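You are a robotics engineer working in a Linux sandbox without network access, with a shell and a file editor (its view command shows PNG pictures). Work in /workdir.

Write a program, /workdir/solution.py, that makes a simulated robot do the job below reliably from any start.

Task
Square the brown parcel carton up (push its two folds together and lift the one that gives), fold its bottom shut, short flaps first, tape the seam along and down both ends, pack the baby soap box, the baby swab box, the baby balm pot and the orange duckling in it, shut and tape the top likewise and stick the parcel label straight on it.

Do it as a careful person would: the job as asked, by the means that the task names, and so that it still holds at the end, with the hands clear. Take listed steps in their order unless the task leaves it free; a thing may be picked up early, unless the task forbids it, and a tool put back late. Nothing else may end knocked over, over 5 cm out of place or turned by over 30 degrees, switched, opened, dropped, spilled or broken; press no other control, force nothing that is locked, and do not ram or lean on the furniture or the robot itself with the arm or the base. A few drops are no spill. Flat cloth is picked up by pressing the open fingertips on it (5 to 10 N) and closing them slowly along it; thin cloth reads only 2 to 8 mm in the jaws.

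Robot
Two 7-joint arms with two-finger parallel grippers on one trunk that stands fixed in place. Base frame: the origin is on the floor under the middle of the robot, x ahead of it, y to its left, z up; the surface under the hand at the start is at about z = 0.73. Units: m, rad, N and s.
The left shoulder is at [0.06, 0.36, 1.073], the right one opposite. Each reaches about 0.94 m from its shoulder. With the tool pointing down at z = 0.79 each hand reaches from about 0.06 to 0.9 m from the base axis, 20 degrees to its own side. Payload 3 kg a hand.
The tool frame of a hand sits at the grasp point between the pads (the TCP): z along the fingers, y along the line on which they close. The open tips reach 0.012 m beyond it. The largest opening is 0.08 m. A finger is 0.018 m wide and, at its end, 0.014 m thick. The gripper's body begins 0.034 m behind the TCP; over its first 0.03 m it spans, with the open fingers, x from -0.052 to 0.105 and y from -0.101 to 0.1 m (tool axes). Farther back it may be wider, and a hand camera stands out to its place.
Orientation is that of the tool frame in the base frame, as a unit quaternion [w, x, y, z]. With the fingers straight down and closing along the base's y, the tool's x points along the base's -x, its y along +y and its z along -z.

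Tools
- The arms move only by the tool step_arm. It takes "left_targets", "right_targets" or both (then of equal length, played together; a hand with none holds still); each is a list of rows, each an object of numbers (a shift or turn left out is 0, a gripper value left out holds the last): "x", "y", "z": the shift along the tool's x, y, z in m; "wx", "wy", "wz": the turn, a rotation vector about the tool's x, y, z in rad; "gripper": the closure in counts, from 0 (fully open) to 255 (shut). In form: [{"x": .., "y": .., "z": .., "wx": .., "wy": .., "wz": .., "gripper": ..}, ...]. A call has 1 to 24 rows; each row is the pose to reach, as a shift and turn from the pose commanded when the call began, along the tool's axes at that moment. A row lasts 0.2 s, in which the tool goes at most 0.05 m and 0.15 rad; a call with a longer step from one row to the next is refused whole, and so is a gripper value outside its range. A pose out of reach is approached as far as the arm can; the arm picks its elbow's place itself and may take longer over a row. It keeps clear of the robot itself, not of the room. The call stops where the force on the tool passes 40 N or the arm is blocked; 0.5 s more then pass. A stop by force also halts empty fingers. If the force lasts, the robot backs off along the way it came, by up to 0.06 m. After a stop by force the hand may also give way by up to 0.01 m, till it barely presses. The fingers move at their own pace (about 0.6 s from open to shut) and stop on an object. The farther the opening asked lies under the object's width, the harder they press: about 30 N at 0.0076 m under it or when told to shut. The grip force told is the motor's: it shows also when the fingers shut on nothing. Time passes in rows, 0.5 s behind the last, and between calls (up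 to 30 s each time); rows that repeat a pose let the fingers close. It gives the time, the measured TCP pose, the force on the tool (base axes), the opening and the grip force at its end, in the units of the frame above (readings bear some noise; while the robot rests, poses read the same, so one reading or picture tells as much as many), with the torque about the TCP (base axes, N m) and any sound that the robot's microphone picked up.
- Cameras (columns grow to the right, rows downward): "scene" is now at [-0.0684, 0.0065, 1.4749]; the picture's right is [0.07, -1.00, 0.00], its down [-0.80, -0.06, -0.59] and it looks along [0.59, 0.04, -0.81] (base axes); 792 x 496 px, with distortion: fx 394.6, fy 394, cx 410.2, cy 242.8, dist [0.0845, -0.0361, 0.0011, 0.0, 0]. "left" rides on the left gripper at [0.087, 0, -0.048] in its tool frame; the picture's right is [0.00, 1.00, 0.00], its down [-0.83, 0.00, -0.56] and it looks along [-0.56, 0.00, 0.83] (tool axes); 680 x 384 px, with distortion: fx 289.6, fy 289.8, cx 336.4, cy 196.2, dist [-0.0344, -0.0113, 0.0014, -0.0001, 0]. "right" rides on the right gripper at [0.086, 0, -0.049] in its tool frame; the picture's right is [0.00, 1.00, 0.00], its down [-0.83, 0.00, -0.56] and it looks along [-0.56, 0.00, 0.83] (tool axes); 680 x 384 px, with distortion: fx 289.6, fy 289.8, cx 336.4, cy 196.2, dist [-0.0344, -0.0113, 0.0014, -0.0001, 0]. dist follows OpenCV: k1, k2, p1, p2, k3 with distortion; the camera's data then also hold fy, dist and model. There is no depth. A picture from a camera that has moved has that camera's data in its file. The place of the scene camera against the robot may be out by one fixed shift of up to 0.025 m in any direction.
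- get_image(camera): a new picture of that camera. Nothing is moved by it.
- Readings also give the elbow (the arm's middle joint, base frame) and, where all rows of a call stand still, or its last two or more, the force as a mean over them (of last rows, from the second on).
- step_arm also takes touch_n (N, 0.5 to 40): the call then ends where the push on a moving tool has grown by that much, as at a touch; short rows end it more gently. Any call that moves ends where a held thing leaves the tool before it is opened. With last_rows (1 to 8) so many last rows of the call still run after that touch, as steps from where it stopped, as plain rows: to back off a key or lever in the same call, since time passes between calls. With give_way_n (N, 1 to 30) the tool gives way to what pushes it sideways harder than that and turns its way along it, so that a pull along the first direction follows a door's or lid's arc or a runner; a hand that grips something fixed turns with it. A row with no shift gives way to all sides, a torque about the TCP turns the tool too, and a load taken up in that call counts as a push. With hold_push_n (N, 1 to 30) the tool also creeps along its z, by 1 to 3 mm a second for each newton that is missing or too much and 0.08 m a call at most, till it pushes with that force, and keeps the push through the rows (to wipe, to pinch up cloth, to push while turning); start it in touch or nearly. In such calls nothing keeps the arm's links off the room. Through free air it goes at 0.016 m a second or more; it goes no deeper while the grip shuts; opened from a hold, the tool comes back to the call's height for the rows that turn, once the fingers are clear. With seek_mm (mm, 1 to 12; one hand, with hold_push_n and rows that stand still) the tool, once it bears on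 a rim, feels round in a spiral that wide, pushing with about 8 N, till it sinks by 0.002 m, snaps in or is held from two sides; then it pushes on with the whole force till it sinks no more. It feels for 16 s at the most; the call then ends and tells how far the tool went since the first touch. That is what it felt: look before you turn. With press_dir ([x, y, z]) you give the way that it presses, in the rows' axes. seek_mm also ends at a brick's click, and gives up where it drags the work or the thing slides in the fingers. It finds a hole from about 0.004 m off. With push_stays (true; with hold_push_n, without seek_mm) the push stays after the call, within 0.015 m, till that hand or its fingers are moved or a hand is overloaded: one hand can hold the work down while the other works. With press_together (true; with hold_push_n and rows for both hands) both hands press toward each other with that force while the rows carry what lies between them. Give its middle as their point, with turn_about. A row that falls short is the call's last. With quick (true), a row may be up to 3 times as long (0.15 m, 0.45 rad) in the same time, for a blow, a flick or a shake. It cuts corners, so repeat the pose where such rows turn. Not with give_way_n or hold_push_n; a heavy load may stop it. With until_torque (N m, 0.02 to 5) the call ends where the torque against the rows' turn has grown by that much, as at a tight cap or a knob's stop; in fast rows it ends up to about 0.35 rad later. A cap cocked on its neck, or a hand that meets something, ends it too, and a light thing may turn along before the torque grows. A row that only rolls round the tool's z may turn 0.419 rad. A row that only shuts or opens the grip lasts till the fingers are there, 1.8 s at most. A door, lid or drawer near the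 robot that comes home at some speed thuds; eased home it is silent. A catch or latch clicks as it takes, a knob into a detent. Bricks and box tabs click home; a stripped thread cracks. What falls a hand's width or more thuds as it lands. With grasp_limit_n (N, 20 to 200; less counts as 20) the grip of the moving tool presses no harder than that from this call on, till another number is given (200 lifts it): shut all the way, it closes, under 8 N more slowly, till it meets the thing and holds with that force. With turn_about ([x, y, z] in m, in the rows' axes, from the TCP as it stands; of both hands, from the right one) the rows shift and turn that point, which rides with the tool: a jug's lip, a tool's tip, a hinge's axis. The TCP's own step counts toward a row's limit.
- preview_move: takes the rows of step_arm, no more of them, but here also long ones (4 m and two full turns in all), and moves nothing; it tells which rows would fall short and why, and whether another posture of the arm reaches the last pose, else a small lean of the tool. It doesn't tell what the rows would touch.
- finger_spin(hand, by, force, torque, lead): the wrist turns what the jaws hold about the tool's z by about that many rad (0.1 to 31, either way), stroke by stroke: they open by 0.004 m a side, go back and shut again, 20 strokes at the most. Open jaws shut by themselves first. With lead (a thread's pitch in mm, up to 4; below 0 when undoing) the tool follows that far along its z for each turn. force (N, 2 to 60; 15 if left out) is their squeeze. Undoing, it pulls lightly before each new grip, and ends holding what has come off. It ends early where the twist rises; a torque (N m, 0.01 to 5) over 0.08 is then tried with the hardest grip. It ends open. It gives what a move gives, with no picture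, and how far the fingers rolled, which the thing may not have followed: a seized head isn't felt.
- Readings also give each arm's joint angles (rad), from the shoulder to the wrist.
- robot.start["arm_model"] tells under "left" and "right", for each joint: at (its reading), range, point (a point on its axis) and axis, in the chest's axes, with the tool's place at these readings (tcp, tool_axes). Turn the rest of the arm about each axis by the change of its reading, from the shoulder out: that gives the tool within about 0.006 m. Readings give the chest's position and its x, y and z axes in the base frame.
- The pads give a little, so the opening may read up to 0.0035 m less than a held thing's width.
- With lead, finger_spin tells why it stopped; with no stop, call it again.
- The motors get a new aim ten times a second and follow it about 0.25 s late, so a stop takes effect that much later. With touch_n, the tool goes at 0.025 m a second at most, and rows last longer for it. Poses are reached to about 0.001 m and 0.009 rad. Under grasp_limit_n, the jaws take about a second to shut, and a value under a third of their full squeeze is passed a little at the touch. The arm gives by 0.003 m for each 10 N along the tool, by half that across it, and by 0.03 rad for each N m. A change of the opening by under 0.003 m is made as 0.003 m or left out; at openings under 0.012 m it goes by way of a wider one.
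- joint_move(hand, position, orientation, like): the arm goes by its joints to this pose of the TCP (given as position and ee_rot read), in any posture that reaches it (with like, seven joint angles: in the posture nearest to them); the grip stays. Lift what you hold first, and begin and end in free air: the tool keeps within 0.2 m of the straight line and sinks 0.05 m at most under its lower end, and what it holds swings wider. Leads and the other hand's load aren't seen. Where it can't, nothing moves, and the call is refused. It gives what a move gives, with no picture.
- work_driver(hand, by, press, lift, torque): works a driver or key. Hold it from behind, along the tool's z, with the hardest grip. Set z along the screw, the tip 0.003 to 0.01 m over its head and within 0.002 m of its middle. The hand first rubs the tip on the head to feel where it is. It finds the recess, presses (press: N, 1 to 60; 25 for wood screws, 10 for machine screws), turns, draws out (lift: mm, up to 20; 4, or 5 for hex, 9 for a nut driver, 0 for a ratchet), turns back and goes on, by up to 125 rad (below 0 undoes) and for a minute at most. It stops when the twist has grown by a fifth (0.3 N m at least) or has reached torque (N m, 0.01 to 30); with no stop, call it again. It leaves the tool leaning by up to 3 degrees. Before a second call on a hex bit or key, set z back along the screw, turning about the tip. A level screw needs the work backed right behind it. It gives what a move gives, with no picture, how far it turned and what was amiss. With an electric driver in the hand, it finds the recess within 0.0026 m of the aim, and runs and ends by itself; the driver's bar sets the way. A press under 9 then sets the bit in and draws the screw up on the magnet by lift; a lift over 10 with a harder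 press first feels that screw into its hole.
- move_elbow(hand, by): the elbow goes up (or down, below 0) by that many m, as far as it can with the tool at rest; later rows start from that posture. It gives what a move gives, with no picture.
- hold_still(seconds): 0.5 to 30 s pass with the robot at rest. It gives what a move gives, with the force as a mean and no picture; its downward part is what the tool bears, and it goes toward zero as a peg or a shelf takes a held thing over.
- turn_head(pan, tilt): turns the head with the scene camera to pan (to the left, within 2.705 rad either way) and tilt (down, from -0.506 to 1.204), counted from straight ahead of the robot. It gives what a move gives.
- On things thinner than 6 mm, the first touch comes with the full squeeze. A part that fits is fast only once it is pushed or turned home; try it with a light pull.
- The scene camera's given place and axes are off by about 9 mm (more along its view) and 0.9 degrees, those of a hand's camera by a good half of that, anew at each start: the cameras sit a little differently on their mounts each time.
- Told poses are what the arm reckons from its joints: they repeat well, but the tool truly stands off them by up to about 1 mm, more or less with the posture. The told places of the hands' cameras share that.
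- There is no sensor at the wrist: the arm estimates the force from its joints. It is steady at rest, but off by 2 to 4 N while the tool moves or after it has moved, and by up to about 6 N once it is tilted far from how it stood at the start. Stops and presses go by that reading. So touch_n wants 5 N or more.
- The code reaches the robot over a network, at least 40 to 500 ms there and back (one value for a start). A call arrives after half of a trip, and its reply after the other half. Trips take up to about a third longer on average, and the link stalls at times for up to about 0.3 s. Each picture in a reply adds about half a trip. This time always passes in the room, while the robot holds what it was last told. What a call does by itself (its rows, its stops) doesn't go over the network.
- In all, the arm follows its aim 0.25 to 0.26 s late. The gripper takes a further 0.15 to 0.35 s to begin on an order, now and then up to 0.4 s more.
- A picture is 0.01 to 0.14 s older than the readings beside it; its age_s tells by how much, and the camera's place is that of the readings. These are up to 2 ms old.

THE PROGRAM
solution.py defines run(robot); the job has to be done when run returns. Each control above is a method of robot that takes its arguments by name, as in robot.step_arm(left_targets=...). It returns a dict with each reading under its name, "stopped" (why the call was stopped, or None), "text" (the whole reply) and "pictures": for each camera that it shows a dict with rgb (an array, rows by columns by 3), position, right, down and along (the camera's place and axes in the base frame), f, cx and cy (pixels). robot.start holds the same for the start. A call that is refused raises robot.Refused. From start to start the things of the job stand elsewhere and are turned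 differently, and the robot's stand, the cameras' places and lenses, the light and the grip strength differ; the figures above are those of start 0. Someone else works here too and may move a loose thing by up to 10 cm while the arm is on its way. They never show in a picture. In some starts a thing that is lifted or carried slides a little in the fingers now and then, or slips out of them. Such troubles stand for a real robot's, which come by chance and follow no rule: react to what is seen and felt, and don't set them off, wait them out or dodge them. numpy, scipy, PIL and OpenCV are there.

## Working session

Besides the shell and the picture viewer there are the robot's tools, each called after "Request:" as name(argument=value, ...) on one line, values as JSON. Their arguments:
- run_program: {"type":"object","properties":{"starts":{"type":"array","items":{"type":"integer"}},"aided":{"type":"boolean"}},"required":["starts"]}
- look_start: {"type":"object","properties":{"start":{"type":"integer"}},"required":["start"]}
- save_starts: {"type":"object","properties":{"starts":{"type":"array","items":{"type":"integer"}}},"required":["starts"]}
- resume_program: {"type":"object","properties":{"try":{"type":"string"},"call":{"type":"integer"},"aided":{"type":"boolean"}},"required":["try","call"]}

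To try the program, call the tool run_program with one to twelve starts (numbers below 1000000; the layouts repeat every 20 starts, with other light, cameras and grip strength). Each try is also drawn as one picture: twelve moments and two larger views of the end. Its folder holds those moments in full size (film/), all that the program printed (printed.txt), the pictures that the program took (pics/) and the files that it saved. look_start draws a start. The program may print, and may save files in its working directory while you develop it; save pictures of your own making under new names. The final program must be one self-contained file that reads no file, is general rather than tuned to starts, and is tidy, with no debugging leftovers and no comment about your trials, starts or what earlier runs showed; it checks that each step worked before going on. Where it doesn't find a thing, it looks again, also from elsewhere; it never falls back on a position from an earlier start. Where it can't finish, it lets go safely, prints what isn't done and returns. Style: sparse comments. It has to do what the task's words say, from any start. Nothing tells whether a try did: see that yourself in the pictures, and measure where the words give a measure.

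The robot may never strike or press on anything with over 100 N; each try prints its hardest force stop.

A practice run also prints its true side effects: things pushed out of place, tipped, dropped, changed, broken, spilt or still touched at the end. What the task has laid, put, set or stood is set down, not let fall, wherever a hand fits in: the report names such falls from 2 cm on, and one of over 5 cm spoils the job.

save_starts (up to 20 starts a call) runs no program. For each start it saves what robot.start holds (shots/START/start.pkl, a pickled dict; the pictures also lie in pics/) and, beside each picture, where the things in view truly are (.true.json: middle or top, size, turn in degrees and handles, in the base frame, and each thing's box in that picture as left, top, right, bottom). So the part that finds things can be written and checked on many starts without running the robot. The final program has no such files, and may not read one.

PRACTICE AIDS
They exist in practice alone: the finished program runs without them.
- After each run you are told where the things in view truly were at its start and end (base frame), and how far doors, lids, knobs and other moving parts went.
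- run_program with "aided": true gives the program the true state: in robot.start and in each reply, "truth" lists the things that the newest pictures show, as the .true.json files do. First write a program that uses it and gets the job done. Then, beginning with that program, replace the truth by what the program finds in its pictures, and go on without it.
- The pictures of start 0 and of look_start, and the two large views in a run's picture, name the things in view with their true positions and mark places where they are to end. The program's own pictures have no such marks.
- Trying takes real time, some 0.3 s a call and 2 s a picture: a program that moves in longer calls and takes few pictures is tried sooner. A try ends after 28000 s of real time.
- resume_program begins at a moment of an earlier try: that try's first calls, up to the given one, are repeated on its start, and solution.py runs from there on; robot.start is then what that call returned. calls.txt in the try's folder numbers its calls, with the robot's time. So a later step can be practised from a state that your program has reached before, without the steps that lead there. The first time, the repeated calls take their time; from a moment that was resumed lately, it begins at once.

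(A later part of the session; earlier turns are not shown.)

```bash
cd /workdir && sed -n 420,840p src/c_job.py; cat src/d_run.py
```

```text
        box.shorts[:] = 63

    def fold_longs(self, box):
        """The right hand keeps the short flaps down while the left rolls one long flap in and pushes the other."""
        u, n = box.toward(-Y)[0], box.toward(X)[1]
        near, far = box.bend(-n), box.bend(n)

        def hold(z, across=-0.006, tilt=12):
            return by_tips(box.rim + across * n + z * Z, down(bearing(n), tilt))

        def roll(angle, back=0.0):
            radial = n * sin(angle) + Z * cos(angle)
            return (box.rim - 0.0765 * n - (0.096 + back) * u + 0.058 * radial,
                    frame(u * cos(8) - radial * sin(8), radial))

        def push(angle, out=0.0, back=0.0):
            tips = box.rim + n * (0.076 - 0.06 * sin(angle) + (0.016 + out) * cos(angle)) - (0.085 + back) * u
            tips += Z * (0.06 * cos(angle) + (0.006 + out) * sin(angle))
            return by_tips(tips, frame(u * cos(20) - Z * sin(20), Z))

        self.arms.rise(['left'], CLEAR)
        self.arms.fly('left', at_height(roll(near, 0.1), CLEAR), (-0.3, 0.5, 0.9, 2.3, 1.6, 0.9, 0.4))
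        self.travel({'right': hold(0.09)}, grip=OPEN)
        self.eyes.confirm(box, *SIDE)
        self.move({'right': hold(-0.006)}, speed=0.05)
        self.move({'left': [roll(near, 0.1), roll(near, 0.03)]}, grip=150)
        self.move({'left': roll(near)}, speed=0.05)
        self.arms.grip('left', SHUT)
        self.check_pinch('left')
        self.move({'left': [roll(a) for a in np.linspace(near, 50, 10)[1:]]}, spin=17)
        self.move({'right': [hold(0.04, 0.008), hold(0.09, 0.015)]}, speed=0.1)
        self.move({'left': [roll(a) for a in (55, 60, 65, 70)]}, spin=17)
        self.move({'right': [hold(0.06, -0.036, 0), hold(0.018, -0.036, 0)]}, speed=0.07)
        self.arms.grip('left', 225)
        self.move({'left': roll(70, 0.04)}, speed=0.05)
        self.move({'right': hold(-0.005, -0.033, 0)}, speed=0.025)
        self.move({'left': [roll(70, 0.06), shifted(roll(70, 0.06), 0.05 * Z), shifted(push(far, 0.015, 0.06), 0.03 * Z),
                            push(far, 0.015, 0.04), push(far, 0.012)]}, grip=SHUT)
        self.move({'left': [push(a) for a in np.linspace(far, 90, 12)]}, speed=0.04)
        self.move({'right': hold(0.1, -0.05, 0), 'left': push(40, 0.015)}, speed=0.08)
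        self.move({'left': [push(40, 0.015, 0.08), shifted(push(40, 0.015, 0.12), 0.12 * Z)]})
        box.pose[4:] = 87, 87, 48, 48

    def open_up(self):
        """Bend the flaps outward, so that a hand fits in, and set the carton across the robot."""
        box = self.find(self.upright)
        self.pack_spot = self.roomiest()
        if max(box.longs) > -25 and abs(wrap(box.yaw, 0, 180)) < 45:
            self.spread(box, ends=False)
        elif abs(wrap(box.yaw + 90, 0, 180)) > 6 or np.linalg.norm(box.place - self.pack_spot) > 0.02:
            self.lead(box, self.pack_spot)
        elif max(box.shorts) > -25:
            self.spread(box, ends=True)
        else:
            return True

    def spread(self, box, ends):
        half, hinge = (0.1065, box.rim - 0.004 * Z) if ends else (0.0765, box.rim)

        def push(angle, up=0.0, inward=0.0):
            poses = {}
            for h, s in SIDE.items():
                n = s * box.toward(Y)[0 if ends else 1]
                R = frame(-n * sin(30) - Z * cos(30), n)
                off = 0.002 + inward
                touch = hinge + n * (half + 0.058 * sin(angle) - off * cos(angle))
                poses[h] = by_tips(touch + Z * (0.058 * cos(angle) + off * sin(angle) + up) - 0.009 * R[:, 0], R)
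            return poses

        self.travel(push(0, 0.05, 0.016), grip=SHUT)
        self.eyes.confirm(box, *SIDE)
        self.move(together(push(0, 0, 0.016), push(10, 0, 0.006), *[push(a) for a in (25, 40, 55, 70, 82)]), speed=0.05)
        self.arms.wait(2)
        self.move(together(push(55), push(35, 0, 0.005), push(20, 0.08)), speed=0.1)
        (box.shorts if ends else box.longs)[:] = -42

    # Turning the carton

    def lead(self, box, spot):
        """Lead the open carton by a short flap till it lies across the robot."""
        yaw0 = wrap(box.yaw, -45, 180)
        bend = box.bend(rot(Z, yaw0) @ X)

        def pinch(f, back=0.0):
            Q = rot(Z, yaw0 + (-90 - yaw0) * f)
            flap = Q @ rot(Y, -bend)
            hinge = box.rim + (spot - box.place) * f + Q @ vec(0.1065, 0, -0.004)
            return hinge + (0.056 + back) * flap @ Z, flap @ down(90)

        self.travel({'right': pinch(0, 0.04)}, grip=110)
        self.eyes.confirm(box, 'right')
        self.move({'right': pinch(0)}, speed=0.08)
        self.arms.grip('right', SHUT)
        self.check_pinch('right')
        self.move({'right': [pinch(f, 0.001) for f in np.linspace(0, 1, 10)]}, speed=0.05, spin=20)
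        self.arms.grip('right', 110)
        self.move({'right': pinch(1, 0.08)})
        box.pose[:3] = *spot[:2], box.yaw - 90 - yaw0

    def bring(self, box, yaw, spot, squeeze):
        """True if the shut carton stands there; else slide it there between the hands, held by its long walls."""
        way = spot - box.place
        along, across = (way @ axis for axis in box.toward(way))
        if abs(wrap(box.yaw - yaw, 0, 180)) < 4 and max(along, across) < 0.012:
            return True

        def hands(x, y, axis, gap=-squeeze, lift=0.0):
            return clamp(vec(x, y, box.rim[2] - 0.022 + lift), axis, 0.0785 + gap, 72)

        # The fingers slip along the walls, so it is pushed across itself only: once before the turn and once after.
        first, last = wrap(box.yaw + 90, 130, 180), wrap(yaw + 90, 130, 180)
        slant = first if abs(first - last) > 25 or along < 0.008 else last + 40
        before, after = rot(Z, slant) @ X, rot(Z, last) @ X
        aside = np.cross(way, after)[2] / sin(last - slant) if abs(slant - last) > 25 else 0
        middle = box.place + np.clip(aside, -0.07, 0.07) * (1 if slant == first else 0.75) * before
        end = middle + (spot - middle) @ after * after
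        stops = np.array([(*p[:2], axis) for p, axis in ((box.place, first), (box.place, slant), (middle, slant),
                                                         (middle, last), (end, last))])
        self.travel(hands(*stops[0], 0.025, 0.04), height=box.rim[2] + 0.08, grip=OPEN)
        self.eyes.confirm(box, *SIDE)
        self.move(hands(*stops[0], 0.012), speed=0.1)
        with self.arms.clamping():
            self.move(hands(*stops[0]), speed=0.025)
            self.move(together(*[hands(*stop) for a, b in zip(stops, stops[1:])
                                 for stop in np.linspace(a, b, 2 + int(abs(b[2] - a[2]) / 7))[1:]]), speed=0.05, spin=18)
        self.move(together(hands(*stops[-1], 0.02), hands(*stops[-1], 0.03, 0.08)), speed=0.1)
        box.pose[:3] = *end[:2], box.yaw + last - first

    def turn_over(self):
        box = self.find(self.carton)
        if box is self.upright:
            if box.shows(tape_brown, box.seam(self.inverted.height - box.height)) < 0.7:
                return True
            self.carton = self.inverted
            raise Setback('the taped side is still up')
        if self.bring(box, 0, self.flip_spot, 0.004):
            self.flip(box)

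    def flip(self, box):
        """Clamp the long walls and roll the carton over onto its taped bottom."""
        start, axis = box.place + (TABLE + 0.102) * Z, wrap(box.yaw + 90, 90, 180)
        air, end = self.flip_spot + (TABLE + 0.19) * Z, self.flip_spot + (TABLE + 0.0875) * Z
        squeeze = 0.0785 - 0.0065
        above = clamp(box.place + 1.06 * Z, axis, 0.14, 12)
        self.arms.rise(SIDE, 1.06)
        self.arms.fly('left', above['left'], (0.3, 0.2, 0.2, 2.4, 2.1, 1.3, -2.9))
        self.arms.fly('right', above['right'], (-0.3, 0.1, 0, 2.5, 1.2, 1.6, -2.9))
        self.move(clamp(start + 0.08 * Z, axis, 0.11, 12), grip=OPEN)
        self.eyes.confirm(box, *SIDE)
        self.move(clamp(start, axis, 0.092, 12))
        with self.arms.clamping(lowest=end[2]):
            self.move(clamp(start, axis, squeeze, 12), speed=0.015)
            self.move(together(clamp(start + 0.03 * Z, axis, squeeze, 12), clamp(air, 90, squeeze, 12)), speed=0.07)
            self.move(together(*[clamp(air, 90, squeeze, 12 - 24 * a / 180, a) for a in range(15, 181, 15)]), spin=28)
            self.move(clamp(end + 0.015 * Z, 90, squeeze, -12, 180), speed=0.08)
            self.move(clamp(end, 90, squeeze, -12, 180), speed=0.015)
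        self.move(together(clamp(end + 0.002 * Z, 90, 0.1, -12, 180), clamp(end + 0.12 * Z, 90, 0.13, -12, 180),
                           clamp(end + 0.28 * Z, 90, 0.2, -12, 180)), speed=0.12)
        self.carton, self.upright.pose = self.upright, vec(*self.flip_spot[:2], 0, 90, 0, 0, 0, 0)
        self.arms.rest()

    # Tape

    def seal(self):
        box = self.find(self.carton)
        if self.gun_fell:
            self.lay_gun(self.gun_park)
            return False
        if min(box.longs) > 62 and box.shows(tape_brown, box.seam()) > 0.7 and self.ends_taped(box):
            return True
        if self.bring(box, azimuth('right', self.tape_spot) + 5, self.tape_spot, 0.002):
            self.take_gun()
            self.tape(box)
            self.put_gun(self.gun_park)

    def ends_taped(self, box):
        """Up to both edges and down the walls. The tape is glossy and may not show from one side."""
        brink = box.patch((-0.003, 0, 0.003), (-0.008, 0, 0.008), (0.002,))
        leg = box.patch((0,), (-0.008, 0, 0.008), np.linspace(-0.035, -0.008, 7))
        for out in (box.toward(-X)[0], box.toward(X)[0]):
            views = (self.eyes.look(hand, box.rim + 0.109 * out, bearing(-out) + turn, 0.14, height)
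                     for hand, turn, height in (('right', -35, 0.22), ('left', 15, 0.17)))
            if box.shows(tape_brown, brink + 0.1 * out) < 0.6 or all(v.share(tape_brown, leg + 0.109 * out) < 0.65 for v in views):
                return False
        return True

    def tape(self, box):
        """Up the far end, along the seam and down the near end, the left hand holding the flaps."""
        u = box.toward(X)[0]
        n, top, slide = np.cross(Z, u), box.rim + 0.002 * Z, 0.0

        def hold(z):
            return by_tips(top - 0.085 * u + z * Z, rot(u, -4) @ down(bearing(u)))

        def side_hold(z):
            return by_tips(top + 0.062 * n + (z + 0.005) * Z, frame(-n * sin(30) - Z * cos(30), n))

        def gun(x, z, lean, aside=0.0):
            handle = Z * cos(lean) - u * sin(lean)
            return gun_grasp(top + x * u + z * Z - aside * n + slide * handle, np.column_stack([-handle, np.cross(n, handle), -n]))

        def roll(*stops, speed=0.02, spin=17):
            self.move({'right': [gun(*stop) for stop in stops]}, speed, spin)

        self.travel({'left': hold(0.07)}, grip=50)
        self.eyes.confirm(box, 'left')
        self.move({'left': hold(-0.008)}, speed=0.04)
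        roll((0.05, 0.02, 0, 0.25), (0.15, 0.02, 0, 0.1), (0.145, -0.02, 0), speed=0.18, spin=40)
        roll((0.135, -0.05, 7), speed=0.08, spin=35)
        free, width = self.arms.force('right'), self.arms.opening('right')
        # The gun gives in the jaws: it presses on a wall only while it is pushed ever farther in.
        roll((0.109, -0.05, 7), (0.101, -0.042, 7), (0.094, -0.008, 7), (0.111, 0.003, 7), speed=0.025)
        for slide in (0, 0.008, 0.016, 0.024):
            roll((0.112, 0.014, 7), (0.106, 0.019, 11), (0.098, 0.015, 14), (0.085, 0.013, 14), speed=0.025)
            if self.arms.opening('right') < width + 0.0006:
                break
        else:
            raise Setback('the roller is caught at the edge')
        self.move({'left': hold(0.02)}, speed=0.04)
        self.move({'left': [shifted(hold(0.07), 0.1 * n), side_hold(0.06), side_hold(0.008)]}, grip=OPEN)
        self.move({'left': side_hold(-0.008)}, speed=0.025)
        for x in (0.05, 0, -0.05, -0.1):
            top += np.clip(0.00035 * (self.arms.force('right')[2] - free[2] - 8), -0.003, 0.003) * Z
            roll((x, 0.012, 15), speed=0.03)
        roll((-0.108, 0.011, 18), (-0.114, 0.010, 20), (-0.120, 0.008, 25), (-0.131, 0.001, 35), (-0.132, -0.018, 55))
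        roll((-0.128, -0.018, 66), (-0.121, -0.018, 66), (-0.118, -0.028, 66), (-0.114, -0.054, 66))
        roll((-0.13, -0.054, 60), (-0.145, -0.05, 45), (-0.155, -0.04, 30), (-0.16, 0, 15), (-0.17, 0.04, 10))
        self.move({'left': side_hold(0.02)}, speed=0.03)
        self.move({'left': shifted(side_hold(0.15), 0.15 * n)})
        roll((-0.1, 0.04, 10, 0.22), speed=0.2, spin=35)
        box.pose[4:] = 90

    # Packing

    def around(self, gift, place, yaw, but=None):
        """What stands in the way at this gift's turn, with the open carton there; the gift or another one left out."""
        waiting = [other for other in self.gifts[self.gifts.index(gift):] if other is not (but or gift)]
        return self.obstacles(waiting) + open_carton(place, yaw)

    def roomiest(self):
        """Where the open carton leaves the most room to take the gifts."""
        ways = {gift: grasps(gift) for gift in self.gifts}
        spots = [p for p in block(np.arange(max(0.41, self.edge + 0.09), 0.53, 0.02), np.arange(-0.16, -0.3, -0.02), (0,))
                 if np.hypot(p[0] - 0.06, p[1] - 0.36) < 0.725 and np.hypot(p[0] - 0.06, p[1] + 0.36) > 0.39]
        return max(spots, key=lambda p: sum(best_grasp(ways[g], self.around(g, p, 90))[0] for g in self.gifts)
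                   + 0.3 * min(0, clearance(p + block((-0.08, 0, 0.08), (0.11,), (0,)), [self.board]) - 0.01)
                   - 0.01 * np.linalg.norm(p - self.spot))

    def inside(self, gift):
        box = self.upright
        view = self.eyes.look('left', box.place + (TABLE + 0.04) * Z, -45, 0.0, 0.32)
        room = view.silhouette(placed(box.pose, [block((-0.1, 0.1), (-0.07, 0.07), (0.03, 0.1))]))[0]
        size = view.silhouette(gift.model(box.pose[:3]))[0].sum()
        return np.sum(view.evidence(gift.colour)[room > 0] > 0) > 0.25 * size

    def pack(self, k):
        gift = self.gifts[k]
        if gift.lifted and self.inside(gift):
            return True
        box = self.find(self.upright)
        gift = self.gifts[k] = self.find(gift, gift.toppled()) if gift.lifted else self.find(gift)
        for other in self.gifts[k + 1:]:
            pose, share = other.match(gift.views, 0.12)
            other.pose = pose if share > FOUND else other.pose
        astray = np.linalg.norm(box.place - self.pack_spot) > 0.03 or abs(wrap(box.yaw + 90, 0, 180)) > 15
        home = (self.pack_spot, 90) if astray else (box.place, box.yaw)
        room, grasp, width = best_grasp(grasps(gift), self.around(gift, *home))
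        if room < 0.002 and (self.uncover(gift, box) or self.make_room(gift, box, home, room)):
            return False
        if astray:
            return self.lead(box, self.pack_spot)
        self.take(gift, grasp, width)
        gift.lifted = True
        n = box.toward(X)[1] * gift.side
        base = TABLE + (0.004, 0.008)[k % 2] + (self.gifts[k - 2].height if k > 1 else 0)
        place = box.place + (gift.across - gift.inset) * n + (base + gift.level) * Z, down(bearing(-n), gift.tilt)
        inner = shifted(place, -0.008 * n)
        self.arms.carry('left', at_height(inner, 0.97), 0.98, speed=0.15)
        self.eyes.confirm(box, 'left')
        self.move({'left': [at_height(inner, 0.87), shifted(place, 0.035 * Z)]}, speed=0.05)
        self.release(place)
        self.move({'left': [at_height(inner, 0.87), at_height(inner, 0.97)]}, speed=0.08)

    def uncover(self, gift, box):
        """Lead the carton away if it keeps the hand from the gift."""
        ways = grasps(gift, to_pack=False)

        def room(place):
            return best_grasp(ways, open_carton(place, 90))[0]

        spots = block(np.arange(max(0.41, self.edge + 0.09), 0.63, 0.02), np.arange(-0.16, -0.39, -0.02), (0,))
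        spot = max(spots, key=lambda p: room(p) - 0.02 * np.linalg.norm(p - box.place))
        if room(box.place) < min(0.002, room(spot) - 0.005):
            self.lead(box, spot)
            return True

    def make_room(self, gift, box, home, room):
        """Shift the gift or another one, so that the fingers fit round it with the carton at home."""
        plans = []
        for one in self.gifts[self.gifts.index(gift):]:
            pose, ways = one.pose, grasps(one, to_pack=False)
            columns = self.around(gift, box.place, box.yaw, but=one)
            for far, angle in itertools.product((0.015, 0.03, 0.06, 0.1, 0.15, 0.2), range(0, 360, 30)):
                shift = far * rot(Z, angle) @ X
                one.pose = pose + shift
                base = one.place + block(*np.outer((one.length, one.width), np.linspace(-1, 1, 7)), (0,)) @ rot(Z, one.yaw).T
                on_board = clearance(one.place[None], [self.board]) < -0.018
                on_table = clearance(base, [self.board]) > 0.015 and base[:, 0].min() > self.edge + 0.02
                if clearance(base, columns) > 0.003 and (on_board or on_table and one is gift):
                    free, *grasp = best_grasp(ways, columns, shift)
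                    gain = best_grasp(grasps(gift), self.around(gift, *home))[0]
                    plans.append((min(free, gain) - 0.02 * far, one, shift, *grasp))
            one.pose = pose
        gain, one, shift, grasp, width = max(plans, key=lambda plan: plan[0], default=[room] * 5)
        if gain > room + 0.002:
            self.take(one, grasp, width)
            self.set_down(shifted(self.taken_from, shift), 0.07)
            one.pose = one.pose + shift
            return True

    def take(self, gift, grasp, width):
        def lower(height):
            if self.move({'left': shifted(grasp, height * Z)}, speed=0.025, touch_n=10):
                gift.blocked.append(grasp)
                raise Setback('the hand met something at the ' + gift.name)

        if clearance(hand_shape(grasp, width + 0.012), open_carton(self.upright.place, self.upright.yaw)) < -0.005:
            raise Setback('the %s lies too near the carton' % gift.name)
        self.travel({'left': shifted(grasp, 0.085 * Z)}, height=1.0, grip=counts(width + 0.012))
        lower(0.045)
        before = gift.place
        pose, share = gift.match([self.eyes.snap('left')], 0.04)
        gift.pose = pose if share > FOUND else gift.pose
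        if share < FOUND or np.linalg.norm(gift.place - before) > 0.006:
            raise Setback('the %s has been moved' % gift.name)
        grasp = shifted(grasp, gift.place - before)
        self.move({'left': shifted(grasp, 0.04 * Z)}, speed=0.03)
        lower(0)
        if self.arms.grip('left', SHUT, limit=20) < min(width, *gift.holds.values()) - 0.014:
            raise Setback('the %s is not in the hand' % gift.name)
        self.taken_from = grasp

    def set_down(self, pose, lift=0.22):
        self.arms.carry('left', shifted(pose, 0.025 * Z), pose[0][2] + lift, speed=0.08)
        self.release(pose)

    def release(self, pose):
        self.move({'left': shifted(pose, 0.0015 * Z)}, speed=0.02, touch_n=12)
        self.arms.grip('left', counts(self.arms.opening('left') + 0.012))
        self.taken_from = None
        self.move({'left': shifted(pose, 0.04 * Z)}, speed=0.05)

    # The label

    def stick(self):
        box = self.find(self.upright)
        u, n = box.toward(X)[0], box.toward(Y)[1]
        middle = box.rim + 0.002 * Z + 0.03 * n
        pose, share = search(lying_label(box.height + 0.002), (*middle[:2], box.yaw), self.label.spread, box.views, white,
                             0.01, 0.07, ())
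        if share > FOUND:
            if abs(pose[2] - box.yaw) > 10:
                raise Setback('the label lies askew')
            return True
        if self.bring(box, -15, vec(self.flip_spot[0], max(self.spot[1], self.gun_home[1] + 0.25), 0), 0.004):
            self.lay_label(middle, u)

    def lay_label(self, middle, u):
        """Peel the label off the feeder, lay its far end on, press that down, let go and dab the rest on."""
        label = self.find(self.label)
        ahead = rot(Z, label.yaw) @ X

        def pinch(point, way, pitch):
            return point, frame(way * cos(pitch) - Z * sin(pitch), np.cross(Z, way)) @ rot(Y, 30)

        def lay(x, z, pitch=57):
            return pinch(middle + x * u + z * Z, u, pitch)

        def press(x, z, across=0.0):
            return by_tips(middle + x * u + across * np.cross(Z, u) + (z + 0.0015) * Z, down(bearing(u) + 180, -12))

        def bare(view, x):
            return view.share(wood, middle + block((x - 0.01, x, x + 0.01), (-0.005, 0.005, 0.015), (0,)) @ frame(Z, u).T) > 0.6

        grasp = pinch(label.place - 0.049 * ahead + (TABLE + 0.079) * Z, ahead, 45)
        self.arms.rise(['left'], 1.0)
        self.arms.fly('left', at_height(shifted(grasp, -0.045 * ahead), 1.0), (1.2, 0.2, -0.9, 2.3, -1.5, 0.6, 0.3))
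        self.move({'left': shifted(grasp, -0.045 * ahead)}, grip=150)
        self.eyes.confirm(label, 'left')
        self.move({'left': grasp}, speed=0.05)
        for rise, value in ((0.005, 200), (0.012, 225), (0.017, SHUT)):
            with suppress(Slip):
                self.move({'left': shifted(grasp, rise * (Z + 0.4 * ahead))}, speed=0.01)
            self.arms.grip('left', value)
        self.move({'left': shifted(grasp, 0.085 * (Z - ahead))}, speed=0.03)
        way = [lay(-0.005, 0.11, 45), lay(-0.005, 0.08, 45), lay(-0.012, 0.07, 45), lay(-0.025, 0.05, 48),
               lay(-0.035, 0.035, 52), lay(-0.042, 0.022)]
        self.arms.carry('left', way[0], 1.0)
        self.eyes.confirm(self.upright, 'left')
        self.move({'left': way[1:]}, speed=0.025)
        for _ in range(3):
            view = self.eyes.snap('left')
            if bare(view, 0.03):
                raise Setback('the label is not in the hand')
            if bare(view, 0.09):
                break
            # It has sprung up and hides the carton's far end: lay it anew.
            self.move({'left': way[-2::-1]}, speed=0.025)
            self.move({'left': way[1:]}, speed=0.025)
        self.travel({'right': press(0.1, 0.06, -0.22)}, height=0.98, grip=counts(0.03))
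        self.move({'right': press(0.075, 0.04)}, speed=0.1)
        self.move({'right': [press(0.045, 0.01), press(0.045, -0.003)]}, speed=0.04)
        self.arms.grip('left', 200)
        self.move({'left': [lay(-0.055, 0.024), lay(-0.09, 0.04), lay(-0.11, 0.07)]}, speed=0.02)
        self.move({'left': shifted(lay(-0.11, 0.07), 0.25 * Y)})
        self.arms.rest('left')
        self.move({'right': [press(x, z) for x in np.linspace(0.045, -0.075, 8) for z in (0.006, -0.003, 0.006)]}, speed=0.03)
        self.arms.rest('right')


def carry_out(job, what, stage):
    setbacks = 0
    for _ in range(16):
        try:
            if stage():
                return True
        except Exception as setback:
            print('While trying to %s: %s' % (what, setback))
            setbacks += 1
            job.let_go()
            if setbacks == PATIENCE:
                break
    return False


def run(robot):
    job = Job(robot)
    stages = job.stages()
    for k, (what, stage) in enumerate(stages):
        if not carry_out(job, what, stage):
            job.let_go()
            print('Not done:', '; '.join(what for what, _ in stages[k:]))
            return
    print('The parcel is packed, taped and labelled.')
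```

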